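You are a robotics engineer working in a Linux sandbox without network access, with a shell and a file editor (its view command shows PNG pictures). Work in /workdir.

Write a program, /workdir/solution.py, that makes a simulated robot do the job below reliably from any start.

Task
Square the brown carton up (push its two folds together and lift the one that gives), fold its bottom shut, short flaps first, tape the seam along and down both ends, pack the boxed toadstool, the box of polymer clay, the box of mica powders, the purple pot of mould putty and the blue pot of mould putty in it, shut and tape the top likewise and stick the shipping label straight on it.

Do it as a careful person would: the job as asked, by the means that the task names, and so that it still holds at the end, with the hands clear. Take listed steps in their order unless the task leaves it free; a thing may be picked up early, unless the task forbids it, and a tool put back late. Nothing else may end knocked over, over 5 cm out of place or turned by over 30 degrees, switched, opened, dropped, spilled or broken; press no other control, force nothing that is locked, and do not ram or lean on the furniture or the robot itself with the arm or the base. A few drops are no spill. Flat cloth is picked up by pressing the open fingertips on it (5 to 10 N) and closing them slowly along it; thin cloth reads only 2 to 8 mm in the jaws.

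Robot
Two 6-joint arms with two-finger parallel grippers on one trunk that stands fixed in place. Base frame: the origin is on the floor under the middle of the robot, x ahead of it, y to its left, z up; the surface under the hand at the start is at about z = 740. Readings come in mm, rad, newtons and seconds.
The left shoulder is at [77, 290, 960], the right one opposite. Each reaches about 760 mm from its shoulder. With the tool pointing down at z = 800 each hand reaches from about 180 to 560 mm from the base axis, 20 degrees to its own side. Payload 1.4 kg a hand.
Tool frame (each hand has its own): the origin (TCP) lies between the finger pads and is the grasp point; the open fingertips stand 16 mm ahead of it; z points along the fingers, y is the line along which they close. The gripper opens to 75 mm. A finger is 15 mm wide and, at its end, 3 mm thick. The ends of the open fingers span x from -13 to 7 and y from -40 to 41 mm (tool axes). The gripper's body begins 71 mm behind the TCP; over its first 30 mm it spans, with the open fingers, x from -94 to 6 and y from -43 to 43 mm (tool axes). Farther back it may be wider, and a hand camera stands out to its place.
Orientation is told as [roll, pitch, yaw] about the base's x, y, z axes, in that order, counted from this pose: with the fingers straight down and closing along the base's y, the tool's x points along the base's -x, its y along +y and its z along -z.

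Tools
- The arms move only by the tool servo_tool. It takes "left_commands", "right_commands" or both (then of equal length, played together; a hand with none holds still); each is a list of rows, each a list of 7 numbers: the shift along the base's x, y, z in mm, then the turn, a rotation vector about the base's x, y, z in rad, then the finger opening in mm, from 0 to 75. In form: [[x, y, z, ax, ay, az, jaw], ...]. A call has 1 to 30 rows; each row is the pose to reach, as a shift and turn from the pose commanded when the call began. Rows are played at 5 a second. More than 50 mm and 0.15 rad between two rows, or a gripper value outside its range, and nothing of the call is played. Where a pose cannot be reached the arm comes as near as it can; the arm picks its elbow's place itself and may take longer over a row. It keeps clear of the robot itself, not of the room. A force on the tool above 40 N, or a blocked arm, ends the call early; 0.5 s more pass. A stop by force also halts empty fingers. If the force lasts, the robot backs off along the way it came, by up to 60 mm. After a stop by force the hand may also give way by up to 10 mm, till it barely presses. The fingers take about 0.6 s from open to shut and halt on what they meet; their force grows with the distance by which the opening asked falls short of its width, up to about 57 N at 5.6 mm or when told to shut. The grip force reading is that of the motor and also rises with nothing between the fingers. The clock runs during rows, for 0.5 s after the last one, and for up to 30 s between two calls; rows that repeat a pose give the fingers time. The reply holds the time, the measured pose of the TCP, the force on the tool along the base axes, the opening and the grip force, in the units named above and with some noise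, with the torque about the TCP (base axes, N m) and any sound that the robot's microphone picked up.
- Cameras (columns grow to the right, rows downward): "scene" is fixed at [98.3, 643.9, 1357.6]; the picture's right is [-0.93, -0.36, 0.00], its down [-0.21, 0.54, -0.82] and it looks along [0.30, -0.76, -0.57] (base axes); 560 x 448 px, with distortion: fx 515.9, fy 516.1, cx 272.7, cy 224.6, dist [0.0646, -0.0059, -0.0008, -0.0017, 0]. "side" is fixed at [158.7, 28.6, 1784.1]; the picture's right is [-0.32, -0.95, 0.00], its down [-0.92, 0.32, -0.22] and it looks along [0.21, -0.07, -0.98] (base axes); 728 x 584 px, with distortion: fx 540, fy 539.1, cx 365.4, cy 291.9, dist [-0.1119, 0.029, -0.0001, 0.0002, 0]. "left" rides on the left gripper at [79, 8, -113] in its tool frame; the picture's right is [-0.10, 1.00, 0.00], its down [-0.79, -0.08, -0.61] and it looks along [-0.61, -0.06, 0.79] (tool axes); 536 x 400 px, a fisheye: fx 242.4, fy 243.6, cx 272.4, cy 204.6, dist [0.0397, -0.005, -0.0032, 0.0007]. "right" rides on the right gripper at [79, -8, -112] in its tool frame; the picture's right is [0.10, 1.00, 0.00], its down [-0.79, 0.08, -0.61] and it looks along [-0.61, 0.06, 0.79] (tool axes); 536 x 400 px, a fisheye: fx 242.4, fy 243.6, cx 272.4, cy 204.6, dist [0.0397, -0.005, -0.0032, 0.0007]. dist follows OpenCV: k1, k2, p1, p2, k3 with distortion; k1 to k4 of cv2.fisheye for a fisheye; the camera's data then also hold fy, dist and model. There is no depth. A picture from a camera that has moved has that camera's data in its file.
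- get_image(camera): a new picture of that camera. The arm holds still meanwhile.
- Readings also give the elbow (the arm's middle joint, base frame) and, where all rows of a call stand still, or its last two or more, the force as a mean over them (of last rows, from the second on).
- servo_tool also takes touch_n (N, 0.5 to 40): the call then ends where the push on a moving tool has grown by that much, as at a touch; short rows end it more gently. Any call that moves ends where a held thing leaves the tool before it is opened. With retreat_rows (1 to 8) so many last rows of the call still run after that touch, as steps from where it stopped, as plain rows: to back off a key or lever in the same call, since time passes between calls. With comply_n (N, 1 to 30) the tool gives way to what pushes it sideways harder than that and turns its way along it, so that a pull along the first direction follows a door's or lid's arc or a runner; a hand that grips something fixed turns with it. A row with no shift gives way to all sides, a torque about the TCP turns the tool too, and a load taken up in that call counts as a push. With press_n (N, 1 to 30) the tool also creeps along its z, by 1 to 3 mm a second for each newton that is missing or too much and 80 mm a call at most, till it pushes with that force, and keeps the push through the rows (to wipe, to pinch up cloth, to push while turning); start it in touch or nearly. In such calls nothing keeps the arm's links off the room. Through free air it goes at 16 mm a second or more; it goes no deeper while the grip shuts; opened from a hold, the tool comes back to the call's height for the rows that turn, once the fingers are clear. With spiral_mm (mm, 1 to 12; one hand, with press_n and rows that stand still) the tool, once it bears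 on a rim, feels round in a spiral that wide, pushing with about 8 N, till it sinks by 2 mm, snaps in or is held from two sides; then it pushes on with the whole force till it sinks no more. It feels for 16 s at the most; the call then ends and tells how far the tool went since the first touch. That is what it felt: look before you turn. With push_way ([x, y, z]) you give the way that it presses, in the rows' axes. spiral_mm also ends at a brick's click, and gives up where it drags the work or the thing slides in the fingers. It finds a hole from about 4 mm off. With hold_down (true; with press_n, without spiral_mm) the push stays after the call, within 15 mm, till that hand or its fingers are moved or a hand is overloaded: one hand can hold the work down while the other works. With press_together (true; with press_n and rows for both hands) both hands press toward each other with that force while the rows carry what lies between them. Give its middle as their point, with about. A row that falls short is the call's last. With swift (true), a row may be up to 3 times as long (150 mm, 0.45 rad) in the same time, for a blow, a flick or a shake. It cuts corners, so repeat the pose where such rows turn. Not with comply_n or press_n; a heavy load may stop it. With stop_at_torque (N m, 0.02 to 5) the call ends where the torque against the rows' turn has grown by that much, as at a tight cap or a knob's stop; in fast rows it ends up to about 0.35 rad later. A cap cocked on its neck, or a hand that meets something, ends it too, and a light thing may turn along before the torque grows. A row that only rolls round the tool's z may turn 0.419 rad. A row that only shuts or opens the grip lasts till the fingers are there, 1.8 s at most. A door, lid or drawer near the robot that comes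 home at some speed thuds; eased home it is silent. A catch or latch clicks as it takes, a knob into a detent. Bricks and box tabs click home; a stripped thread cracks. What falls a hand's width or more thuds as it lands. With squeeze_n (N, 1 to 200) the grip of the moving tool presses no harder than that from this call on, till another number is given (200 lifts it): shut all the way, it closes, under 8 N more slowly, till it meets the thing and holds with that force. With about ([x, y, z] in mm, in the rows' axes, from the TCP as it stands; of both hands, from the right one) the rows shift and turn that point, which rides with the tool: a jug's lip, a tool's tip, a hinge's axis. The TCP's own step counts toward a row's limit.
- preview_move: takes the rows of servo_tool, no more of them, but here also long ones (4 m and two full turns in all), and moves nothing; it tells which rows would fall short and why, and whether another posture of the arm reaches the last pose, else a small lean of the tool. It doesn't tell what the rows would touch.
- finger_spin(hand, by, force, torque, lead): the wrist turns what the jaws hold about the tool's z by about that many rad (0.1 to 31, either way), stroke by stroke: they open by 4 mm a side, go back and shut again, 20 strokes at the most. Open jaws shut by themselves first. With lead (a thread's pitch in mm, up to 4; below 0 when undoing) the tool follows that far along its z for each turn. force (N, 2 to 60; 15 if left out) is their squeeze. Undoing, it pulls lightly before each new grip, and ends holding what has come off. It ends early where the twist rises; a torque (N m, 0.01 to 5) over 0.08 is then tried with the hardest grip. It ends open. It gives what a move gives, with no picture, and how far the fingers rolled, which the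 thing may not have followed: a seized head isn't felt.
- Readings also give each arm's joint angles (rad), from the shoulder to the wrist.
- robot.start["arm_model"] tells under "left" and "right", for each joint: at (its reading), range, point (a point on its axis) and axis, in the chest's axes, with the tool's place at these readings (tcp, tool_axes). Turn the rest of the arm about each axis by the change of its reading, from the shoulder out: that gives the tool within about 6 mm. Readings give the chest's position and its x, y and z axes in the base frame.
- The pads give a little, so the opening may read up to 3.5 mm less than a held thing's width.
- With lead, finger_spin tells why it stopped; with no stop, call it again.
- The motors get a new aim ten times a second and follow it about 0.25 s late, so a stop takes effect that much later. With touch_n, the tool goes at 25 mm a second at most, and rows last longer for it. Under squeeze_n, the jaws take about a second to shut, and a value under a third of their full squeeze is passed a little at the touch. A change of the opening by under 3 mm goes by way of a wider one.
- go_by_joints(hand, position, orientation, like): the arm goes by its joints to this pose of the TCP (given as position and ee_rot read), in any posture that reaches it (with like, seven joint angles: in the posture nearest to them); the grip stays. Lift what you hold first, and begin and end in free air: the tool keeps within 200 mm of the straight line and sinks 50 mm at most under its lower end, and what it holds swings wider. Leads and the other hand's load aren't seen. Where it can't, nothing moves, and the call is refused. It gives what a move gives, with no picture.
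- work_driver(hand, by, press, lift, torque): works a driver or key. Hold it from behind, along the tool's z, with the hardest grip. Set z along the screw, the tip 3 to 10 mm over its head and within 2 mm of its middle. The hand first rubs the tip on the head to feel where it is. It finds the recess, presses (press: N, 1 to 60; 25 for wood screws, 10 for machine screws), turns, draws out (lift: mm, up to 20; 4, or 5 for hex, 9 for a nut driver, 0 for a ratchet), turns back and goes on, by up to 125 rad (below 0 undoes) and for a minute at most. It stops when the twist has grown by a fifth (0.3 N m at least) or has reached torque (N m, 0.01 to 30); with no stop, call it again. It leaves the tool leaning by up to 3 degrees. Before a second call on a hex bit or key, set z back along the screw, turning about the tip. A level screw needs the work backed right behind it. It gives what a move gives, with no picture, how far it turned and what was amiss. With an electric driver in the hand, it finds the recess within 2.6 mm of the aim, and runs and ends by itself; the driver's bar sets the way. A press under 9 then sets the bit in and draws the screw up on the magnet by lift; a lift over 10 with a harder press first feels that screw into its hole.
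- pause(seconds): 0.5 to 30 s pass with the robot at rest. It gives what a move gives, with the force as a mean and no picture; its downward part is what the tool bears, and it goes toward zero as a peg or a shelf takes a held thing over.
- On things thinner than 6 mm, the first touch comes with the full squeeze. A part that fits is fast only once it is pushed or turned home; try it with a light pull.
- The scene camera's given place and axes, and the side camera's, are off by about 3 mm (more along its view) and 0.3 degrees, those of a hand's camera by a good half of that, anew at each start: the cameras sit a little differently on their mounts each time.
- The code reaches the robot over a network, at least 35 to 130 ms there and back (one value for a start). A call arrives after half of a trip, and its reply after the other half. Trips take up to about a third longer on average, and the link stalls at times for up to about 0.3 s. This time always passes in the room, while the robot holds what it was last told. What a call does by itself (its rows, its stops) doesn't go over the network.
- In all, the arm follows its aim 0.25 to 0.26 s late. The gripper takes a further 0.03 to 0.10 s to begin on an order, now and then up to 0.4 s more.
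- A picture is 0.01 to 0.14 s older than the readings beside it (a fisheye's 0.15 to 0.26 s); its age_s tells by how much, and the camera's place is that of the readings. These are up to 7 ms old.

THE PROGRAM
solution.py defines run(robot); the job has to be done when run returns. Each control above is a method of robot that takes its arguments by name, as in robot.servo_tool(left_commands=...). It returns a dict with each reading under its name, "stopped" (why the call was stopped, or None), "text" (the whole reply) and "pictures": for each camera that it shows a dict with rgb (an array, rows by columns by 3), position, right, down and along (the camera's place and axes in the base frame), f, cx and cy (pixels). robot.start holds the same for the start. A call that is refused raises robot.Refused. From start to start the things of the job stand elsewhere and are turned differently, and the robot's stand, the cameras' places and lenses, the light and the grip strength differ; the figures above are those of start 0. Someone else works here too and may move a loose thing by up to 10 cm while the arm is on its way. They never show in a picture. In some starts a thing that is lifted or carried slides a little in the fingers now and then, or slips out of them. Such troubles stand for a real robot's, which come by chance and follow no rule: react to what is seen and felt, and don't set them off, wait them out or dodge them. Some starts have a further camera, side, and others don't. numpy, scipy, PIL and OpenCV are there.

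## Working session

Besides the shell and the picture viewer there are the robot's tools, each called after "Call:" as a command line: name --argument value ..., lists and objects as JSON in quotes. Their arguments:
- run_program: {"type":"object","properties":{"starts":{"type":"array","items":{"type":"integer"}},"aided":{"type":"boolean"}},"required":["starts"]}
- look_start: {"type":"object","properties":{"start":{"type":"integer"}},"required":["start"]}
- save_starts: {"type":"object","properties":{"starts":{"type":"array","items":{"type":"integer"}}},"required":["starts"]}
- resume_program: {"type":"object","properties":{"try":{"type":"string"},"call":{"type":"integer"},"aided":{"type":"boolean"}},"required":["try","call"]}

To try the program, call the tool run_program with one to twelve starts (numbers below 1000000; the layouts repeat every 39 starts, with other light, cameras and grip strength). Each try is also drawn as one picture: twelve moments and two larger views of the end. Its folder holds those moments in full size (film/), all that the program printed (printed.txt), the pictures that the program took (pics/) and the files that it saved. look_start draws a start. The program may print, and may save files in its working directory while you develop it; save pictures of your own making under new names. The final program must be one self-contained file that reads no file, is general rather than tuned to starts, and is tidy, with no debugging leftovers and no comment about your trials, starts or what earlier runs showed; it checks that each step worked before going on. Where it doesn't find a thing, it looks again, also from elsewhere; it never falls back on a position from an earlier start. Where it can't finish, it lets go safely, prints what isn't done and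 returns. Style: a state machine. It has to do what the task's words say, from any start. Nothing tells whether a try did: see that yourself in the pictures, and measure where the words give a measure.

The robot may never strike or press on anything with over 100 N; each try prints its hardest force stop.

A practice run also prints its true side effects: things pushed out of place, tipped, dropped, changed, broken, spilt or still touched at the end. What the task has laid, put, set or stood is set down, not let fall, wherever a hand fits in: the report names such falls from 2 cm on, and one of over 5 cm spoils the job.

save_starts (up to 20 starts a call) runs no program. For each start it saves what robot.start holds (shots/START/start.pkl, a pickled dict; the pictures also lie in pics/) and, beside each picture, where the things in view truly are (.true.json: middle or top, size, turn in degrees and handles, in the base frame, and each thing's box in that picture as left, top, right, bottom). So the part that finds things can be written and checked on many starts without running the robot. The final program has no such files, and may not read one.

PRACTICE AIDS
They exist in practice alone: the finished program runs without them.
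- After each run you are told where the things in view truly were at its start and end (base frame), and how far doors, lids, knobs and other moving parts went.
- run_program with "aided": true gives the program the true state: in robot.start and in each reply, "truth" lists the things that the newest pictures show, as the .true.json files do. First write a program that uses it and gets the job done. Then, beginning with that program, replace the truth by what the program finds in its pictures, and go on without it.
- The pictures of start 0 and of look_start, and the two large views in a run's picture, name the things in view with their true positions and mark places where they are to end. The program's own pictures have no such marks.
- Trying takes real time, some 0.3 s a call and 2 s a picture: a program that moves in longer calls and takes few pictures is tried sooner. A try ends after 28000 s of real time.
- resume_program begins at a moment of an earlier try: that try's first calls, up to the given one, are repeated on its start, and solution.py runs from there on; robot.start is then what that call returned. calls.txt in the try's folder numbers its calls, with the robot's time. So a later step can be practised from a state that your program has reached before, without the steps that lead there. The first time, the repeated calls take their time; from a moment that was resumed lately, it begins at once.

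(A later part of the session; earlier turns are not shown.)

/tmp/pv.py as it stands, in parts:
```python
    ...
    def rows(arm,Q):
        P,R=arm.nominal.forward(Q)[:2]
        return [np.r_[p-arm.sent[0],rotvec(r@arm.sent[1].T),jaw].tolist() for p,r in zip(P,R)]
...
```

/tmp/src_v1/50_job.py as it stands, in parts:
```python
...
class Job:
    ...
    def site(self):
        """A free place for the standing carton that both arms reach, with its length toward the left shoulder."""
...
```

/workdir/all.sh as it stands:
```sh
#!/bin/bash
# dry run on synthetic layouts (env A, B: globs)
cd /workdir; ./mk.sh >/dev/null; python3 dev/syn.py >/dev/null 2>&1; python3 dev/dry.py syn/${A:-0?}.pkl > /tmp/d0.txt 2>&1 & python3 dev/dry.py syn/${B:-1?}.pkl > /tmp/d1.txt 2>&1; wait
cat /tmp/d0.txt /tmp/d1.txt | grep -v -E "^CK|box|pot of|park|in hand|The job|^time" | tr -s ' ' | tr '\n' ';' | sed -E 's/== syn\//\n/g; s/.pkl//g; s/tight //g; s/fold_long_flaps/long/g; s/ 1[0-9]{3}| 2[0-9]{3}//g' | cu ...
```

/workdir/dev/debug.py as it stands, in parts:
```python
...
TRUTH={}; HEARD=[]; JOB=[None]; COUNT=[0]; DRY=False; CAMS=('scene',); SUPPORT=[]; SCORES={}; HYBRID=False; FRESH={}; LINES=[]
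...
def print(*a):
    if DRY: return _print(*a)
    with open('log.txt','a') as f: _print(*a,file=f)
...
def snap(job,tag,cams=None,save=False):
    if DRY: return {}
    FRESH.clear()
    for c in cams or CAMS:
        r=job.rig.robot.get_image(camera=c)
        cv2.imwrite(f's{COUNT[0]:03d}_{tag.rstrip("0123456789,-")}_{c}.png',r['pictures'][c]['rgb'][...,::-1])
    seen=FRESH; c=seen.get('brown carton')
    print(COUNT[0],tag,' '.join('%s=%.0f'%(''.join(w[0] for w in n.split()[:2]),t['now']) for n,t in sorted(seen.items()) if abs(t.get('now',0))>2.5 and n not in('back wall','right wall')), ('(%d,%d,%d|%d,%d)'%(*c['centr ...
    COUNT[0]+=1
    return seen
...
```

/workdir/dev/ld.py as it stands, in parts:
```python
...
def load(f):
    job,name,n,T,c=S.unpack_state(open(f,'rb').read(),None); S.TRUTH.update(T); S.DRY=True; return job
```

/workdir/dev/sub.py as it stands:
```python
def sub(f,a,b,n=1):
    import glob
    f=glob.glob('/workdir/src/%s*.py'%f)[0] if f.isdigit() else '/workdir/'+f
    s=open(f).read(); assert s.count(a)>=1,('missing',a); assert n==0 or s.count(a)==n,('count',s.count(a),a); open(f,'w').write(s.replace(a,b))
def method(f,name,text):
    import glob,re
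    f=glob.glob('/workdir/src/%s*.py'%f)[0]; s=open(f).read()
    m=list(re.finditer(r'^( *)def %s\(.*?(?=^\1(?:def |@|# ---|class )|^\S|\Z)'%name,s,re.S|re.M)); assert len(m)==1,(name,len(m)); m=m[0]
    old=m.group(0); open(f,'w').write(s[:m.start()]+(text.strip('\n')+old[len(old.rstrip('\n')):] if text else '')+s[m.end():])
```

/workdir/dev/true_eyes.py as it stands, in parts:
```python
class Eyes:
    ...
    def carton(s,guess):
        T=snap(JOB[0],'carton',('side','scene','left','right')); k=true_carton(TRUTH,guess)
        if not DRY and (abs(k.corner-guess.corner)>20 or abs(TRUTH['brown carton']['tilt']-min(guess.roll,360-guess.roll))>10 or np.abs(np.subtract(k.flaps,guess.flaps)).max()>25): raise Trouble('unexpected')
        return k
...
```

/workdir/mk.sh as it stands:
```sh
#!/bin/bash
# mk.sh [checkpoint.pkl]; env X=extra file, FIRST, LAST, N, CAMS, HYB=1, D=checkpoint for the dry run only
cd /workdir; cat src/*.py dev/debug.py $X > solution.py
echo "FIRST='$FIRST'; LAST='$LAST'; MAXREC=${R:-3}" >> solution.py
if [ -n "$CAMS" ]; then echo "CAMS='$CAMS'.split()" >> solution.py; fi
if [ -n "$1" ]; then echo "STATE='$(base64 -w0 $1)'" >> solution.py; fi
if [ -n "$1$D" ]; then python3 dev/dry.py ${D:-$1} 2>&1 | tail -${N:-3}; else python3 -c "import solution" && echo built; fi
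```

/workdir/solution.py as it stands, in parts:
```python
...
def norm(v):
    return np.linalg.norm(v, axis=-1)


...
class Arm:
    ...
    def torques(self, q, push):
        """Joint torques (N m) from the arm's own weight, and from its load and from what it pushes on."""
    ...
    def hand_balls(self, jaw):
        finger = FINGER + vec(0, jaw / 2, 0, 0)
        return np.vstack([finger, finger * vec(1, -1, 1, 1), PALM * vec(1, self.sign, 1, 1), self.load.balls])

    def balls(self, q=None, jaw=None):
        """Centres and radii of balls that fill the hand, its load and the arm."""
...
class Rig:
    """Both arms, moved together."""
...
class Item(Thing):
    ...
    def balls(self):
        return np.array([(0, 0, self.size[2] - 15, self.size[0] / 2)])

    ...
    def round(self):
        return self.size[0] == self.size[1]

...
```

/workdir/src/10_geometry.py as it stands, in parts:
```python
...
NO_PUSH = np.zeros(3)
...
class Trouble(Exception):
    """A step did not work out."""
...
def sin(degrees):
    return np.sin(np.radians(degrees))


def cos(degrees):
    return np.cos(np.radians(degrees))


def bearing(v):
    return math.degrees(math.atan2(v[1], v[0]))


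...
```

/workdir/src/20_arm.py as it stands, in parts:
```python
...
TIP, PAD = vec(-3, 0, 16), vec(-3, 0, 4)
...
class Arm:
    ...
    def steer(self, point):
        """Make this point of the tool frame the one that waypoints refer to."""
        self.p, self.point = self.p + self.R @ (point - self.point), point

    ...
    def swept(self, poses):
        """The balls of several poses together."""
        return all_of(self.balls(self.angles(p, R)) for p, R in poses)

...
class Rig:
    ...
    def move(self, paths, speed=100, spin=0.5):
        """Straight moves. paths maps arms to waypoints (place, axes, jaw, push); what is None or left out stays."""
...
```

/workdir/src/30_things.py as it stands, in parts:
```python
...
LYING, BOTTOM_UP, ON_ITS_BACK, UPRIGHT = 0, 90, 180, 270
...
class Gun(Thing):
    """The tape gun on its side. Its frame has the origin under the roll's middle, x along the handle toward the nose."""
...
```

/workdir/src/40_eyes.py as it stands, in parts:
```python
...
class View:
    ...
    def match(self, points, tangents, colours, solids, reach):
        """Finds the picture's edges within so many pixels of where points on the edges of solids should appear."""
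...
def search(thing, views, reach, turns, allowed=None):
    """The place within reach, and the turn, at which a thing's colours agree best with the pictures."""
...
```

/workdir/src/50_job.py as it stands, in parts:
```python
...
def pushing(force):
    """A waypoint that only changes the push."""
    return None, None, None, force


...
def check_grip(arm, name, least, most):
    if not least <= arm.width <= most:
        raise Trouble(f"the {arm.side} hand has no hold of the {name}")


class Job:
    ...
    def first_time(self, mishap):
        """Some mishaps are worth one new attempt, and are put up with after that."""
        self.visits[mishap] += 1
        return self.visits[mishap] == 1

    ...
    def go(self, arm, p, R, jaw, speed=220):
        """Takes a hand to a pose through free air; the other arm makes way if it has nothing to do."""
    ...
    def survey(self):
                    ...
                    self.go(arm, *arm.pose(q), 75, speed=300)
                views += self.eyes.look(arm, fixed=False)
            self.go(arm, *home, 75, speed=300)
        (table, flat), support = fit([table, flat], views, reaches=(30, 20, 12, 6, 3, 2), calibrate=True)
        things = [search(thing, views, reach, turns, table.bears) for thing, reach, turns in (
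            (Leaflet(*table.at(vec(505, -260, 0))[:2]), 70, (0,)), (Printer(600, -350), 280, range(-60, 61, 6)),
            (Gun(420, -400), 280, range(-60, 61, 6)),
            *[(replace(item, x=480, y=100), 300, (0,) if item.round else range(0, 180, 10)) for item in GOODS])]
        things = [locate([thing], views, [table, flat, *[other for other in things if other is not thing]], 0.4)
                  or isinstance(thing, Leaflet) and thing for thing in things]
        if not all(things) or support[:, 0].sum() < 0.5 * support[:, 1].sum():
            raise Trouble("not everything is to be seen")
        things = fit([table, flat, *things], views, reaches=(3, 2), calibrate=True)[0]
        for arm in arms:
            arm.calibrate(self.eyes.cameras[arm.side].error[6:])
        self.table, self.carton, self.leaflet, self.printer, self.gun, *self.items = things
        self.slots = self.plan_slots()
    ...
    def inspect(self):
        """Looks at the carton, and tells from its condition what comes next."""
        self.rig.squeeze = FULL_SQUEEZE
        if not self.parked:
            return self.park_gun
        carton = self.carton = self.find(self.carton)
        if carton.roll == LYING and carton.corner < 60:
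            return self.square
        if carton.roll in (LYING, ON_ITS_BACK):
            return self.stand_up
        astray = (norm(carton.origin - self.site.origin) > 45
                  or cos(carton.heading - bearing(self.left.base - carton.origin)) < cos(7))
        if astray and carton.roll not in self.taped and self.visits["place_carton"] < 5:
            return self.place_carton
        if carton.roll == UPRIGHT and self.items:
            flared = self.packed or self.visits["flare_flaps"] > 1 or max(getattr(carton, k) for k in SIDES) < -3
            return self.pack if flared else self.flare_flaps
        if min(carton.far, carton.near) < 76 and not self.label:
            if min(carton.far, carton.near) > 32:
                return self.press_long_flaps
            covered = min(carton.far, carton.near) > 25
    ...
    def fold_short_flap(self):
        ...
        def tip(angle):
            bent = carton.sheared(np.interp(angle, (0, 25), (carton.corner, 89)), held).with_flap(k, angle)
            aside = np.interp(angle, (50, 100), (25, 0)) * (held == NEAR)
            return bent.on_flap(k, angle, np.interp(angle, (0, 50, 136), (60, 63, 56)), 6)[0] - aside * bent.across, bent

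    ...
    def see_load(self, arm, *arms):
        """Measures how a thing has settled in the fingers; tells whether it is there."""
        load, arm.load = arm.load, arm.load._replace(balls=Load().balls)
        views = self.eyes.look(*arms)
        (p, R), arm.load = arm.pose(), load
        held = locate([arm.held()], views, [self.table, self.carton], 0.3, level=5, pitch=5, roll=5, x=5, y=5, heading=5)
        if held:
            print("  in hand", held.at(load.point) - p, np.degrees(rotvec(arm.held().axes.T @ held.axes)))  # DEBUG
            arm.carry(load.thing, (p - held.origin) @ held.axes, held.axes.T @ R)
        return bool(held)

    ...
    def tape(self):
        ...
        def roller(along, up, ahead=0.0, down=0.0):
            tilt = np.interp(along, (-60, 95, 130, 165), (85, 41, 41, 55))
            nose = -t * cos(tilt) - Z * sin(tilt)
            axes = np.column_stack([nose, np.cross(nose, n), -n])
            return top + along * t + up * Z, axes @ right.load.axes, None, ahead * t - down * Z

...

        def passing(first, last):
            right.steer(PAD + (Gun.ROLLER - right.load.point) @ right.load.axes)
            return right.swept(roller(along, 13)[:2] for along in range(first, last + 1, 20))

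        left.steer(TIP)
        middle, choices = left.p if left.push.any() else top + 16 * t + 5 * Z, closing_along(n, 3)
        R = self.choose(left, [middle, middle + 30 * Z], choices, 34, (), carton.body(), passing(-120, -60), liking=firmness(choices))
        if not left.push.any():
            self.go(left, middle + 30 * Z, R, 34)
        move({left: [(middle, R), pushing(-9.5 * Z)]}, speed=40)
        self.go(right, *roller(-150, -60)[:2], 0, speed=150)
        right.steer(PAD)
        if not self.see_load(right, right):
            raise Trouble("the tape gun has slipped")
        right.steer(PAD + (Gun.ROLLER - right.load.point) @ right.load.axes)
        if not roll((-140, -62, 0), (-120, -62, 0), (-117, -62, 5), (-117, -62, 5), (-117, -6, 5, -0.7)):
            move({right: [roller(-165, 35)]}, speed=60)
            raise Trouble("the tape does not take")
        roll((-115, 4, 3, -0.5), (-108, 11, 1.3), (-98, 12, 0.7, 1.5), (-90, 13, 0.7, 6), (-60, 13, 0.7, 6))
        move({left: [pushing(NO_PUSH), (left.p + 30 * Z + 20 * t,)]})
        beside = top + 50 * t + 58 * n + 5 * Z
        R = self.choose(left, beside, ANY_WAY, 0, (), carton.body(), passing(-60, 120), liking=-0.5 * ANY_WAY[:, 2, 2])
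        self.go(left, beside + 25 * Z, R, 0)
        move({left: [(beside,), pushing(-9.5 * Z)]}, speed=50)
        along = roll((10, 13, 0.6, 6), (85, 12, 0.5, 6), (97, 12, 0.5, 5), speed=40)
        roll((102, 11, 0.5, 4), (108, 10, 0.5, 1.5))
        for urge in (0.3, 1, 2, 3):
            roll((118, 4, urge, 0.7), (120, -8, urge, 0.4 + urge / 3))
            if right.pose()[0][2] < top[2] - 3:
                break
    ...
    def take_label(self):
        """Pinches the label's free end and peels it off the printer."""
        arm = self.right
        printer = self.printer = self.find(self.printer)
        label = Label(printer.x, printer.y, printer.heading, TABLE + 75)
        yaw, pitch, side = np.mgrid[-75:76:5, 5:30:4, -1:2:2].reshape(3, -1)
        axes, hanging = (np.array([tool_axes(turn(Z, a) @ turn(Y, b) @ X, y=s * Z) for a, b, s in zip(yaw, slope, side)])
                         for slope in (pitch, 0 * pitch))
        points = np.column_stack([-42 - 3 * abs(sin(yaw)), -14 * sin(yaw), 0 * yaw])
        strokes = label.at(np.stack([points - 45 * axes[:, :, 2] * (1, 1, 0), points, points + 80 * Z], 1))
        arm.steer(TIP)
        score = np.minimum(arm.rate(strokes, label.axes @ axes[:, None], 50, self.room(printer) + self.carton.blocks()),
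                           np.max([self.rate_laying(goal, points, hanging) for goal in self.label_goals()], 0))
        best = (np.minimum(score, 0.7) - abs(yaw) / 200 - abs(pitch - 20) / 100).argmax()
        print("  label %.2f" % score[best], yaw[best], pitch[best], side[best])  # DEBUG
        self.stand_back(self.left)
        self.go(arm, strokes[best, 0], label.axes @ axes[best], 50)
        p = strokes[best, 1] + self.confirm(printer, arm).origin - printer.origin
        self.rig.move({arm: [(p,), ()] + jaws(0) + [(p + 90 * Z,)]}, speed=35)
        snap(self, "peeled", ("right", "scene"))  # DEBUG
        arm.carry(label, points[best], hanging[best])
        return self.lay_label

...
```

```bash
cd /workdir && python3 - <<'E'
import re,glob,numpy as np
R={}
for f in sorted(glob.glob('runs/08[57]_start*/log.txt')):
    for l in open(f):
        if re.match(r'\d+ bent',l):
            s=re.findall(r'(-?\d+):(-?\d+)/(\d+)/([\d.]+)',l)
            if len(s)<11: continue
            a=np.array(s,float); side='L' if re.search(r'l\([-0-9,]*\)w0',l) else 'R'; top='top' if ',79' in l.split('|')[0][-5:] else 'bot'
            R.setdefault(side+top,[]).append((f[5:-8],a))
np.set_printoptions(linewidth=200,precision=1,suppress=True)
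for k,v in R.items():
    A=np.array([a[-11:] for _,a in v]); print(k,len(v)); print(' cmd',A[:,:,0].mean(0)); print(' ang',A[:,:,1].mean(0)); print(' rad',A[:,:,2].mean(0)); print(' max',A[:,:,2].max(0)); print(' frc',A[:,:,3].mean(0)); print(' each',np.sort(A[:,:,2].max(1)))
E
```

```text
Lbot 25
 cmd [ -7.2   6.1  20.7  34.9  48.9  63.9  77.9  92.2 106.8 121.  136. ]
 ang [ -7.9   6.4  22.3  37.   49.6  61.6  72.9  86.  111.4 127.6 137.8]
 rad [59.  60.8 66.4 65.6 64.1 63.9 63.7 63.8 58.4 56.6 55.8]
 max [60. 64. 71. 73. 67. 70. 70. 71. 64. 60. 58.]
 frc [0.  0.9 2.7 4.3 4.1 4.1 4.3 4.8 5.3 5.  4.5]
 each [66. 66. 66. 66. 67. 67. 67. 67. 67. 67. 67. 68. 68. 68. 68. 68. 68. 69. 69. 69. 70. 71. 71. 71. 73.]
Rbot 30
 cmd [ -0.8  12.1  25.9  39.6  53.   67.1  80.5  94.2 108.  121.7 136. ]
 ang [ -3.8   8.6  23.7  42.1  54.9  67.8  78.7  90.2 100.  120.1  79.1]
 rad [59.2 60.  59.2 60.  61.5 60.3 57.  53.3 48.2 44.6 46.6]
 max [64. 64. 64. 63. 65. 66. 65. 65. 62. 60. 63.]
 frc [0.  0.7 2.5 4.4 4.5 4.4 4.3 4.3 4.3 4.3 4.3]
 each [60. 60. 60. 61. 61. 61. 61. 61. 62. 62. 62. 62. 62. 62. 62. 62. 63. 63. 63. 63. 64. 64. 64. 65. 65. 65. 65. 65. 66. 66.]
Ltop 18
 cmd [-19.7  -4.1  10.6  26.3  42.2  57.2  73.1  88.8 104.4 120.  136. ]
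 ang [-20.6  -3.5  14.   28.1  42.4  57.6  72.2  88.2 104.7 123.4 126. ]
 rad [59.7 60.1 61.2 62.4 62.8 63.1 63.3 62.9 62.1 59.2 60.1]
 max [61. 62. 67. 69. 70. 69. 70. 70. 70. 61. 62.]
 frc [0.  1.2 3.2 4.2 4.1 4.1 4.1 4.2 4.3 4.3 4. ]
 each [60. 61. 62. 62. 62. 62. 63. 63. 63. 63. 64. 64. 65. 67. 67. 67. 68. 70.]
Rtop 18
 cmd [-15.8  -1.   13.4  28.9  44.2  59.2  74.4  89.9 105.1 120.2 136. ]
 ang [-17.8  -2.3  14.7  30.6  44.6  61.3  78.9  94.7 109.  122.4 130.6]
 rad [60.8 58.9 58.8 59.4 60.3 60.  59.5 59.6 59.8 59.3 60.6]
 max [64. 65. 62. 64. 66. 67. 65. 64. 62. 62. 64.]
 frc [0.  1.1 3.1 4.4 4.2 4.2 3.9 3.6 3.2 2.9 2.8]
 each [59. 59. 60. 61. 61. 61. 62. 62. 62. 63. 64. 64. 64. 64. 64. 65. 66. 67.]
```

```bash
cd /workdir && cat > dev/gaphook.py <<'E'
_play=Rig.play
def _nm(a,i):
    hb=a.hand_balls(a.width); return ('load' if i>=len(hb)-len(a.load.balls) else 'h')+str(hb[i,:3].round().astype(int).tolist()).replace(' ','') if i<len(hb) else 'limb%d'%(i-len(hb))
def play(s,rows):
    n=len(next(iter(rows.values()))); best=(1e9,)
    for i in range(n):
        B=[]
        for a in s.arms:
            q,jaw,push=rows[a][i] if a in rows else (a.aim,a.jaw,a.push)
            B.append(a.balls(q-a.torques(q,push)[1]/a.STIFFNESS,jaw))
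        (c1,r1),(c2,r2)=B; d=norm(c1[:,None]-c2)-r1[:,None]-r2
        nl=len(s.right.load.balls)
        if nl: d[:,-11-nl:-11]=999
        a,b=np.unravel_index(d.argmin(),d.shape); best=min(best,(d.min(),i+1,a,b))
    f=sys._getframe(1)
    while f.f_code.co_name in('move','follow','go','roll'): f=f.f_back
    if best[0]<45 and f.f_code.co_name in WATCH: print('  gap',f.f_code.co_name,f.f_lineno,'%.0f row %d/%d'%(best[0],best[1],n),_nm(s.left,best[2]),_nm(s.right,best[3]))
    _play(s,rows)
Rig.play=play
WATCH=('tape','lay')
E
X=dev/gaphook.py LAST=tape N=40 D="runs/087_start22/ck_808.pkl runs/087_start23/ck_275.pkl runs/087_start23/ck_806.pkl" ./mk.sh; grep -n "roller(165" solution.py
```

```text
CK 318 flare_flaps t=139
CK 332 pack t=177
box of polymer clay right 0.63 [ 478.  -138.8  782. ] [ 0.7  0.1 -0.7] [ 0.6 -0.4 -0.7]
  in hand [0. 0. 0.] [0. 0. 0.]
CK 347 pack t=216
boxed toadstool left 0.42 [ 425.3 -177.2  790. ] [ 0.  -0.6 -0.8] [ 0.3 -0.6 -0.7]
  in hand [0. 0. 0.] [0. 0. 0.]
CK 361 pack t=254
box of mica powders right 0.47 [361.  -92.7 780. ] [ 0.1  0.6 -0.8] [-0.4  0.4 -0.8]
  in hand [0. 0. 0.] [0. 0. 0.]
CK 374 pack t=291
purple pot of mould putty right 0.59 [390.4 -34.7 790. ] [-0.5  0.6 -0.6] [-0.2  0.7 -0.7]
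  in hand [0. 0. 0.] [0. 0. 0.]
CK 393 pack t=336
blue pot of mould putty left 0.90 [245.  55. 782.] [-0.1 -0.2 -1. ] [-0.1 -0.2 -1. ]
CK 405 pack t=366
blue pot of mould putty right 0.83 [433.4 -83.5 790. ] [ 0.  0. -1.] [ 0.2  0.2 -1. ]
  in hand [0. 0. 0.] [0. 0. 0.]
CK 421 fold_short_flap t=408
CK 441 fold_short_flap t=439
CK 461 fold_long_flaps t=476
  tight fold_long_flaps 1692 left -0.29
CK 484 press_long_flaps t=525
CK 486 tape t=532
Not done: shutting and taping the top, sticking the label on, putting the tape gun back
time 532 cpu 20
== runs/087_start23/ck_806.pkl
  in hand [0. 0. 0.] [0. 0. 0.]
  gap tape 1912 40 row 14/17 limb3 h[-83,12,-57]
  gap tape 1913 43 row 8/11 limb3 h[-83,12,-57]
CK 843 take_label t=98
  label 0.17 -25 25 1
CK 851 lay_label t=122
  in hand [0. 0. 0.] [0. 0. 0.]
CK 864 smooth_label t=155
CK 884 return_gun t=233
CK 892 finish t=252
CK 894 None t=257
The job is done.
time 257 cpu 4
1912:        move({right: [roller(124, -62), roller(165, -30), roller(165, 50)], left: [pushing(-9.5 * Z)]}, speed=60)
```

```bash
cd /workdir && sed -n 120,160p dev/debug.py; cat > gp.sh <<'E'
#!/bin/bash
# gap hook over all tape checkpoints of run 087
cd /workdir; X=dev/gaphook.py ./mk.sh >/dev/null; echo "_st=stepped
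def stepped(j,s): return None" >> solution.py
F=$(for d in runs/087_start*; do grep -E "^CK [0-9]+ tape" $d/log.txt | awk -v d=$d '{print d"/ck_"$2".pkl"}'; done)
python3 dev/dry.py $F 2>&1 | grep -E "^==|gap|tape:|tight" | tr -s ' ' | tr '\n' ';' | sed -E 's/== runs\/087_/\n/g; s/ gap tape//g; s/.pkl//g' | cut -c1-250
E
chmod +x gp.sh; ./gp.sh
```

```text
def begin(robot):
    robot=Counted(robot,0,{})
    if 'STATE' in globals():
        job,name,robot.n,T,COUNT[0]=unpack_state(base64.b64decode(STATE),robot); TRUTH.update(T)
    else:
        upd(robot.start); job=Job(robot); name='survey'
    JOB[0]=job
    return job,name
def troubled(job,e):
    import traceback; print('TROUBLE',[(f.name,f.lineno) for f in traceback.extract_tb(e.__traceback__)[1:]],heard(),*LINES); LINES.clear(); snap(job,'trouble')
def stepped(job,state):
    name=state.__name__ if state else None
    if name!='inspect': checkpoint(job,name)
    if DRY==False and LAST and job.visits[name]>=job.visits0[name]+3 and name not in('inspect','pack','recover'): return None
    if name==LAST or name=='recover' and (DRY or job.visits['recover']>=MAXREC): return None
    return state
def run(robot):
    job,name=begin(robot); job.visits['recover']=0; job.visits0=Counter(job.visits)
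    if (FIRST or name)!='survey': Job.survey=getattr(Job,FIRST or name)
    job.run()
def limits(arm,p,R,jaw,blocks,rise=(0,)):
    out=[]
    for h in rise:
        c,r=arm.balls(arm.angles(p+h*Z,R),jaw); w=arm.room_wanted(); hb=arm.hand_balls(jaw)
        for j,b in enumerate(blocks):
            g=b.distance(c)-r; i=(g/w).argmin(); out.append((round(g[i]/w[i],2),round(g[i],1),h,b.colour,j,hb[i].round().tolist() if i<len(hb) else i-len(hb)))
    print('   limits',*[str(o).replace('np.float64','') for o in sorted(out,key=lambda o:o[0])[:3]])
Rig.squeeze=200
VERB=False
def flap_log(job,arm,bent,k,angle,force):
    d=arm.pose()[0]-bent.on_flap(k,0,0)[0]; i=-d@bent.side(k)[1]
    if not DRY: HEARD.append('%d:%d/%d/%.1f'%(angle,np.degrees(np.arctan2(i,d[2]))+6,np.hypot(i,d[2]),force))
Job.doubted={}

start20/ck_439;
start20/ck_511;
start20/ck_1070; 1912 36 row 14/17 limb3 h[-83,12,-57]; 1913 39 row 8/11 limb3 h[-83,12,-57];
start21/ck_266; 1903 44 row 21/21 limb3 h[-83,12,-57]; 1904 37 row 4/4 limb3 h[-83,12,-57]; 1906 33 row 2/5 limb3 h[-83,12,-57]; 1910 39 row 1/14 limb3 h[-83,12,-57]; 1912 36 row 12/17 limb3 h[-83,30,-76]; 1913 42 row 1/11 limb4 h[-83,12,-57];
start21/ck_788; 1906 44 row 2/5 limb3 h[-83,-12,-57]; 1912 31 row 14/17 limb3 h[-83,12,-57]; 1913 35 row 5/11 limb3 h[-83,12,-57];
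start22/ck_281;
start22/ck_808; 1904 42 row 4/4 limb3 h[-83,12,-57]; 1906 39 row 2/5 limb3 h[-83,12,-57]; 1912 33 row 13/17 limb3 h[-83,12,-57]; 1913 39 row 8/11 limb3 h[-83,30,-76];
start23/ck_275; 1903 38 row 21/21 limb3 h[-83,12,-57]; 1904 30 row 4/4 limb3 h[-83,12,-57]; 1906 25 row 2/5 limb3 h[-83,12,-57]; 1910 33 row 1/14 limb3 h[-83,12,-57]; 1912 25 row 12/17 limb3 h[-83,30,-76]; 1913 32 row 1/11 limb4 h[-83,12,-57];
start23/ck_806; 1912 40 row 14/17 limb3 h[-83,12,-57]; 1913 43 row 8/11 limb3 h[-83,12,-57];
start24/ck_303;
start24/ck_840; 1912 41 row 14/17 limb3 h[-83,12,-57]; 1913 43 row 8/11 limb3 h[-83,12,-57];
start25/ck_314;
start25/ck_770;
start26/ck_330;
start26/ck_917; 1906 43 row 2/5 limb3 h[-83,12,-57];
start27/ck_280;
start27/ck_727; 1912 44 row 13/17 limb3 h[-83,12,-57];
start28/ck_265; 1904 43 row 4/4 limb3 h[-83,12,-57]; 1906 39 row 2/5 limb3 h[-83,12,-57]; 1910 44 row 1/14 limb3 h[-83,12,-57]; 1912 43 row 11/17 limb3 h[-83,12,-57];
start28/ck_808; 1903 37 row 21/21 limb3 h[-83,-12,-57]; 1904 26 row 4/4 limb3 h[-83,-12,-57]; 1906 23 row 2/5 limb3 h[-83,-12,-57]; 1910 34 row 1/14 limb3 h[-83,-12,-57]; 1912 1 row 15/17 limb3 h[-83,12,-57]; 1913 3 row 3/11 limb3 h[-83,30,-76]; gap 
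start28/ck_873; 1903 36 row 21/21 limb3 h[-83,-12,-57]; 1904 26 row 4/4 limb3 h[-83,-12,-57]; 1906 23 row 2/5 limb3 h[-83,-12,-57]; 1910 33 row 1/14 limb3 h[-83,-12,-57]; 1912 1 row 15/17 limb3 h[-83,12,-57]; 1913 2 row 3/11 limb3 h[-83,30,-76]; gap 
start28/ck_938; 1903 36 row 21/21 limb3 h[-83,-12,-57]; 1904 26 row 4/4 limb3 h[-83,-12,-57]; 1906 23 row 2/5 limb3 h[-83,-12,-57]; 1910 33 row 1/14 limb3 h[-83,-12,-57]; 1912 1 row 15/17 limb3 h[-83,12,-57]; 1913 2 row 3/11 limb3 h[-83,30,-76]; gap 
start30/ck_265;
start30/ck_727; 1904 38 row 4/4 limb3 h[-83,-12,-57]; 1906 35 row 2/5 limb3 h[-83,-12,-57]; 1910 44 row 1/14 limb3 h[-83,-12,-57]; 1912 18 row 15/17 limb3 h[-83,12,-57]; 1913 20 row 4/11 limb3 h[-83,12,-57]; gap lay 1795 37 row 1/75 limb3 h[-83,30,-7
start31/ck_261; 1906 42 row 2/5 limb3 h[-83,12,-57]; 1912 44 row 12/17 limb3 h[-83,30,-76];
start31/ck_756; 1901 44 row 2/10 limb0 h[-83,30,-76]; 1912 30 row 15/16 limb3 h[-83,12,-57]; 1913 31 row 4/11 limb3 h[-83,12,-57];
```

```bash
cd /workdir && python3 - <<'E'
import sys; sys.path.insert(0,'dev')
from sub import *
sub('50','''        def passing(first, last):
            right.steer(PAD + (Gun.ROLLER - right.load.point) @ right.load.axes)
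            return right.swept(roller(along, 13)[:2] for along in range(first, last + 1, 20))
''','''        def passing(first, last):
            right.steer(PAD + (Gun.ROLLER - right.load.point) @ right.load.axes)
            return right.swept(roller(along, 13)[:2] for along in range(first, last + 1, 15))
''')
sub('50','passing(-60, 120)','passing(-60, 165)')
sub('50','roller(165, -30), roller(165, 50)]','roller(165, -30), roller(165, 13)]')
# survey share
sub('50','if other is not thing]], 0.4)','if other is not thing]], 0.3)')
# radius of the push on a short flap
sub('50','np.interp(angle, (0, 50, 136), (60, 63, 56))','np.interp(angle, (0, 35, 70, 136), (57, 58, 61, 56))')
sub('50','[-42 - 3 * abs(sin(yaw))','[-44 - 3 * abs(sin(yaw))')
sub('50','''        astray = (norm(carton.origin - self.site.origin) > 45
                  or cos(carton.heading - bearing(self.left.base - carton.origin)) < cos(7))
        if astray and carton.roll not in self.taped and self.visits["place_carton"] < 5:''',
'''        shift, angle = (45, 7) if carton.corner > 78 else (70, 22)
        astray = (norm(carton.origin - self.site.origin) > shift
                  or cos(carton.heading - bearing(self.left.base - carton.origin)) < cos(angle))
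        if astray and carton.roll not in self.taped and self.visits["place_carton"] < 7:''')
sub('50','''        if not self.parked:
            return self.park_gun''','''        if not self.parked and UPRIGHT not in self.taped:
            return self.park_gun''')
sub('50','[self.table, self.carton], 0.3, level=5','[self.table, self.carton], 0.25, level=5')
sub('50','''        if not self.see_load(right, right):
            raise Trouble("the tape gun has slipped")''','''        check_grip(right, "tape gun", 8, 75)
        if not self.see_load(right, right) and self.first_time(f"the tape gun has slid at {carton.roll}"):
            raise Trouble("the tape gun has slid in the fingers")''')
E
./gp.sh | grep -E " [0-9]+ row"
```

```text
start20/ck_1070; 1914 40 row 14/14 limb3 h[-83,12,-57]; 1915 41 row 1/11 limb3 h[-83,12,-57];
start21/ck_266; 1905 44 row 21/21 limb3 h[-83,12,-57]; 1906 37 row 4/4 limb3 h[-83,12,-57]; 1908 33 row 2/5 limb3 h[-83,12,-57]; 1912 39 row 1/14 limb3 h[-83,12,-57]; 1914 36 row 12/14 limb3 h[-83,30,-76]; 1915 38 row 1/11 limb3 h[-83,30,-76];
start21/ck_788; 1914 30 row 14/14 limb3 h[-83,12,-57]; 1915 31 row 1/11 limb3 h[-83,12,-57];
start22/ck_808; 1906 42 row 4/4 limb3 h[-83,12,-57]; 1908 39 row 2/5 limb3 h[-83,12,-57]; 1914 33 row 13/14 limb3 h[-83,12,-57]; 1915 33 row 1/11 limb3 h[-83,12,-57];
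start23/ck_275; tight tape 1902 left 0.05; 1905 38 row 21/21 limb3 h[-83,12,-57]; 1906 30 row 4/4 limb3 h[-83,12,-57]; 1908 25 row 2/5 limb3 h[-83,12,-57]; 1912 33 row 1/14 limb3 h[-83,12,-57]; 1914 25 row 12/14 limb3 h[-83,30,-76]; 1915 27 row 1/11 
start23/ck_806; 1914 34 row 14/14 limb3 h[-83,12,-57]; 1915 34 row 1/11 limb3 h[-83,12,-57];
start24/ck_303; 1908 42 row 2/5 limb3 h[-83,12,-57]; 1914 44 row 12/14 limb3 h[-83,30,-76];
start24/ck_840; 1914 33 row 14/14 limb3 h[-83,12,-57]; 1915 33 row 1/11 limb3 h[-83,12,-57];
start26/ck_917; 1906 42 row 4/4 limb3 h[-83,12,-57]; 1908 38 row 2/5 limb3 h[-83,12,-57]; 1912 45 row 1/14 limb3 h[-83,12,-57]; 1914 39 row 12/14 limb3 h[-83,12,-57]; 1915 41 row 1/11 limb3 h[-83,30,-76];
start27/ck_727; 1914 42 row 14/14 limb3 h[-83,12,-57]; 1915 43 row 1/11 limb3 h[-83,12,-57];
start28/ck_808; tight tape 1902 left -0.20; 1905 37 row 21/21 limb3 h[-83,-12,-57]; 1906 26 row 4/4 limb3 h[-83,-12,-57]; 1908 23 row 2/5 limb3 h[-83,-12,-57]; 1912 34 row 1/14 limb3 h[-83,-12,-57]; 1914 3 row 14/14 limb3 h[-83,12,-57]; 1915 4 row 1/
start28/ck_873; tight tape 1902 left -0.22; 1905 36 row 21/21 limb3 h[-83,-12,-57]; 1906 26 row 4/4 limb3 h[-83,-12,-57]; 1908 23 row 2/5 limb3 h[-83,-12,-57]; 1912 33 row 1/14 limb3 h[-83,-12,-57]; 1914 3 row 14/14 limb3 h[-83,12,-57]; 1915 4 row 1/
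start28/ck_938; tight tape 1902 left -0.22; 1905 36 row 21/21 limb3 h[-83,-12,-57]; 1906 26 row 4/4 limb3 h[-83,-12,-57]; 1908 23 row 2/5 limb3 h[-83,-12,-57]; 1912 33 row 1/14 limb3 h[-83,-12,-57]; 1914 3 row 14/14 limb3 h[-83,12,-57]; 1915 4 row 1/
start30/ck_265; 1908 43 row 2/5 limb3 h[-83,12,-57]; 1914 44 row 12/14 limb3 h[-83,12,-57];
start30/ck_727; tight tape 1902 left 0.19; 1906 37 row 4/4 limb3 h[-83,-12,-57]; 1908 35 row 2/5 limb3 h[-83,-12,-57]; 1912 45 row 1/14 limb3 h[-83,-12,-57]; 1914 15 row 14/14 limb3 h[-83,12,-57]; 1915 16 row 1/11 limb3 h[-83,12,-57]; gap lay 1796 38
start31/ck_261; 1908 43 row 2/5 limb3 h[-83,12,-57]; 1914 43 row 13/14 limb3 h[-83,30,-76]; 1915 44 row 1/11 limb3 h[-83,30,-76];
start31/ck_756; 1914 39 row 13/13 limb3 h[-83,12,-57]; 1915 39 row 1/11 limb3 h[-83,12,-57];
```

```bash
cd /workdir && grep -l -E "snap" runs/0[0-7]*/log.txt runs/0[0-7]*/printed.txt 2>/dev/null | head -12 | tr '\n' ' '; for f in $(grep -l -E "snap" runs/0[0-7]*/printed.txt runs/0[0-7]*/log.txt 2>/dev/null | sort | head -5); do echo "== $f"; grep -B2 -m2 -E "snap" $f | cut -c1-200; done; grep -h -n "roller(165\|roller(1[3-9][0-9]" old/src_v*/50_job.py | sort -u | cut -c1-200 | head
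```

```text
runs/059_start1/log.txt runs/059_start15/log.txt runs/059_start2/log.txt runs/062_start1/log.txt runs/065_start0/log.txt runs/065_start1/log.txt runs/065_start12/log.txt runs/065_start17/log.txt runs/065_start3/log.txt runs/065_start6/log.txt runs/067_start3/log.txt runs/068_start3/log.txt == runs/026_start1/printed.txt
  File "solution.py", line 568, in run
    rig.move({L:[(None,None,None,-17*Z)],R:[(None,None,None,NO_PUSH),(R.p+50*Z-50*n,)]}); D.snap('shut'); D.save('shut')
== runs/027_start1/printed.txt
  File "solution.py", line 558, in run
    rig.move({L:[(None,None,None,-17*Z)],R:[(None,None,None,NO_PUSH),(R.p+40*Z-50*n,)]}); D.snap('shut'); D.save('shut')
== runs/028_start1/printed.txt
  File "solution.py", line 549, in run
    rig.move({L:[(None,None,None,-12*Z)],R:[(None,None,None,NO_PUSH),(R.p+40*Z-50*n,)]}); D.snap('shut',('side','scene','left')); D.save('shut')
== runs/031_start1/printed.txt
NOTE 269.3 None ['heard: snap']
--
CK mid 191
off bbf=90 fbf=90 lbf=90 lw=89 rbf=90 ([356, -18, 866], -51.0, 90) l d[ 0 -1 -1] F[7 3 3] w75 r d[-26  24  -1] F[4 2 3] w22
NOTE 286.3 None ['heard: rip, snap']
== runs/033_start1/printed.txt
[4,-5,10|88 F1] [3,-0,9|41 F1] [60,-0,11|40 F1] [42,1,10|40 F1] [60,-1,11|41 F2] [41,-0,10|40 F2] [59,-2,10|40 F3] [41,-0,10|40 F3] [58,-2,10|40 F4] [41,0,9|40 F4]snaprip [56,-2,11|40 F5]rip [45,1,10|
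--
[42,0,10|40 F1] [40,-1,10|87 F1] [97,0,13|87 F1] [77,0,12|87 F1] [94,-0,13|87 F2] [77,1,13|87 F2] [94,-1,12|87 F3]rip [78,0,13|87 F3]rip [94,-0,14|86 F4]rip [79,-0,13|87 F4]rip [97,-2,13|87 F5]rip [79
b bbf=90 fbf=90 lbf=90 lw=89 rbf=90 ([356, -18, 866], -51.0, 90) l d[-3 -1  1] F[0 0 1] w75 r d[-2  3  1] F[3 7 5] w22
[79,-1,14|88 F0] [79,0,21|88 F0] [77,1,28|87 F0] [76,2,34|87 F0] [75,1,41|87 F0] [76,2,50|87 F0] [-98,2,42|87 F0]snap [-99,-6,10|87 F6]rip [-98,-4,11|86 F6] [-92,-3,11|86 F6] [-83,-3,11|86 F6]rip [-77
327:        move({right: [roller(124, -48, 38), roller(175, -25, 38)], left: [pushing(-9.5 * Z)]}, speed=60)
328:        move({left: [pushing(NO_PUSH), (left.p + 40 * Z + 30 * n,)], right: [(), roller(175, 50, 38)]})
331:        move({right: [roller(124, -48, 38), roller(175, -25, 38)], left: [pushing(-9.5 * Z)]}, speed=60)
332:        move({left: [pushing(NO_PUSH), (left.p + 40 * Z + 30 * n,)], right: [(), roller(175, 50, 38)]})
445:        move({right: [roller(124, -62), roller(175, -35)], left: [pushing(-9.5 * Z)]}, speed=60)
446:        move({left: [pushing(NO_PUSH), (left.p + 40 * Z + 30 * n,)], right: [(), roller(175, 50)]})
630:        move({right: [roller(124, -62), roller(175, -35)], left: [pushing(-9.5 * Z)]}, speed=60)
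631:        move({left: [pushing(NO_PUSH), (left.p + 40 * Z + 30 * n,)], right: [(), roller(175, 50)]})
642:        move({right: [roller(124, -62), roller(165, -30), roller(165, 50)], left: [pushing(-9.5 * Z)]}, speed=60)
657:        move({right: [roller(124, -62), roller(165, -30), roller(165, 50)], left: [pushing(-9.5 * Z)]}, speed=60)
```

```bash
cd /workdir && grep -E "snap" runs/033_start1/printed.txt | cut -c1-1300 | head -4; for r in 034 035 036 037 038 039 040; do for f in runs/${r}_start*/printed.txt; do [ -f $f ] && { echo "== $f"; grep -E "snap" $f | grep -v "D.snap" | sed -E 's/.*(.{160}snap.{0,30}).*/\1/' | head -3; }; done; done 2>/dev/null | cut -c1-220
```

```text
[4,-5,10|88 F1] [3,-0,9|41 F1] [60,-0,11|40 F1] [42,1,10|40 F1] [60,-1,11|41 F2] [41,-0,10|40 F2] [59,-2,10|40 F3] [41,-0,10|40 F3] [58,-2,10|40 F4] [41,0,9|40 F4]snaprip [56,-2,11|40 F5]rip [45,1,10|40 F5] [55,-2,11|39 F6]rip [43,0,9|40 F6]rip [55,-3,10|39 F7]rip [45,0,9|40 F7]rip 
[79,-1,14|88 F0] [79,0,21|88 F0] [77,1,28|87 F0] [76,2,34|87 F0] [75,1,41|87 F0] [76,2,50|87 F0] [-98,2,42|87 F0]snap [-99,-6,10|87 F6]rip [-98,-4,11|86 F6] [-92,-3,11|86 F6] [-83,-3,11|86 F6]rip [-77,3,61|87 F0] [-260,0,62|87 F0]snap 
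== runs/034_start1/printed.txt
== runs/035_start1/printed.txt
== runs/036_start1/printed.txt
== runs/037_start1/printed.txt
== runs/038_start1/printed.txt
== runs/039_start1/printed.txt
== runs/040_start1/printed.txt
```

```bash
cd /workdir && python3 - <<'E'
import sys; sys.path.insert(0,'dev')
from sub import *
sub('50','passing(-60, 165)','passing(-60, 135)')
sub('50','''        move({right: [roller(124, -62), roller(165, -30), roller(165, 13)], left: [pushing(-9.5 * Z)]}, speed=60)
        move({left: [pushing(NO_PUSH), (left.p + 40 * Z + 30 * n,)]})
''','''        move({right: [roller(124, -62), roller(135, -58)], left: [pushing(-9.5 * Z)]}, speed=60)
        move({left: [pushing(NO_PUSH), (left.p + 40 * Z + 30 * n,)]})
        self.go(left, *left.aside, 75)
        move({right: [roller(165, -30), roller(165, 50)]}, speed=60)
''')
E
./gp.sh | grep -E " [0-9]+ row|tape:" | sed -E 's/ row [0-9]+\/[0-9]+//g; s/limb3 h\[[-0-9,]*\]//g' > /tmp/g50.txt; sed -i 's/beside = top + 50 \* t + 58 \* n/beside = top + 80 * t + 62 * n/' src/50_job.py; ./gp.sh | grep -E " [0-9]+ row|tape:" | sed -E 's/ row [0-9]+\/[0-9]+//g; s/limb3 h\[[-0-9,]*\]//g' > /tmp/g80.txt; cat /tmp/g50.txt; echo; cat /tmp/g80.txt
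```

```text
start21/ck_266; 1905 44 ; 1906 37 ; 1908 33 ; 1912 39 ;
start22/ck_808; 1906 42 ; 1908 39 ;
start23/ck_275; tight tape 1902 left 0.05; 1905 38 ; 1906 30 ; 1908 25 ; 1912 33 ;
start24/ck_303; 1908 42 ;
start26/ck_917; 1908 45 ;
start28/ck_808; tight tape 1902 left 0.23; 1905 37 ; 1906 26 ; 1908 23 ; 1912 34 ; 1914 42 limb9 limb0; 1915 42 limb9 
start28/ck_873; tight tape 1902 left 0.21; 1905 36 ; 1906 26 ; 1908 23 ; 1912 33 ; 1914 41 limb9 limb0; 1915 41 limb9 
start28/ck_938; tight tape 1902 left 0.21; 1905 36 ; 1906 26 ; 1908 23 ; 1912 33 ; 1914 41 limb9 limb0; 1915 41 limb9 
start30/ck_265; 1908 43 ;
start30/ck_727; 1906 37 ; 1908 35 ; 1912 45 ;
start31/ck_261; 1908 43 ;

start23/ck_275; 1903 44 limb0 h[-83,30,-76]; 1908 43 ;
start28/ck_808; 1906 45 ; 1908 42 ;
start28/ck_873; 1906 44 ; 1908 41 ;
start28/ck_938; 1906 44 ; 1908 41 ;
start31/ck_756; 1903 44 limb0 h[-83,30,-76];
```

```bash
cd /workdir && sed -i 's/beside = top + 80 \* t + 62 \* n/beside = top + 72 * t + 60 * n/' src/50_job.py && python3 - <<'E'
import sys; sys.path.insert(0,'dev')
from sub import *
sub('dev/debug.py','    for c in cams or CAMS:','    for c in (cams or CAMS) if "where" in TRUTH else ():')
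E
sed -i 's/^python3 dev\/dry.py syn/python3 dev\/dry.py syn/' all.sh; (time ./all.sh) 2>&1 | tail -26
```

```text
00; long left 0.03; long left -0.31; label 0.45 40 21 -1;
01; long left 0.06; long left -0.30; label 0.48 35 13 -1;
02; long left 0.13; long left -0.08; label 1.03 -40 21 1;
03; long left 0.00; long left -0.31; label 1.04 -30 21 1;
04; long left 0.00; long left -0.31; label 0.65 -30 29 1;
05; long left 0.00; long left -0.31; label 0.49 40 9 -1;
06; long left 0.22; long left -0.30; label 1.01 40 21 -1;
07; long left 0.19; long left -0.28; label 0.40 -25 29 1;
08; long left 0.00; long left -0.31; label 0.62 -25 21 1;
09; long left 0.00; long left -0.31; label 0.64 45 13 -1;
10; long left 0.00; long left -0.31; label 0.62 -25 29 1;
11; long left 0.10; long left -0.29; label 0.75 35 9 -1;
12; long left 0.00; long left -0.31; label 0.72 40 21 -1;
13; long left 0.09; long left -0.29; label -0.21 75 21 -1;
14; long left 0.00; long left -0.31; label 0.71 45 21 -1;
15; label 0.39 40 13 -1;
16; long left 0.00; long left -0.31; label 0.98 50 21 -1;
17; long left 0.25; long left -0.29; label 0.84 -25 29 1;
18; long left 0.09; long left -0.29; label 0.65 -30 29 1;
19; long left 0.17; long left -0.28; label 0.61 -45 9 1;

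real	4m50.204s
user	9m23.209s
sys	0m5.245s
```

```bash
cd /workdir && rm -rf old/src_v10 && cp -r src old/src_v10 && R=14 ./mk.sh && df -h /workdir | tail -1
```

```text
built
/dev/vda        252G   28G   54G  35% /
```

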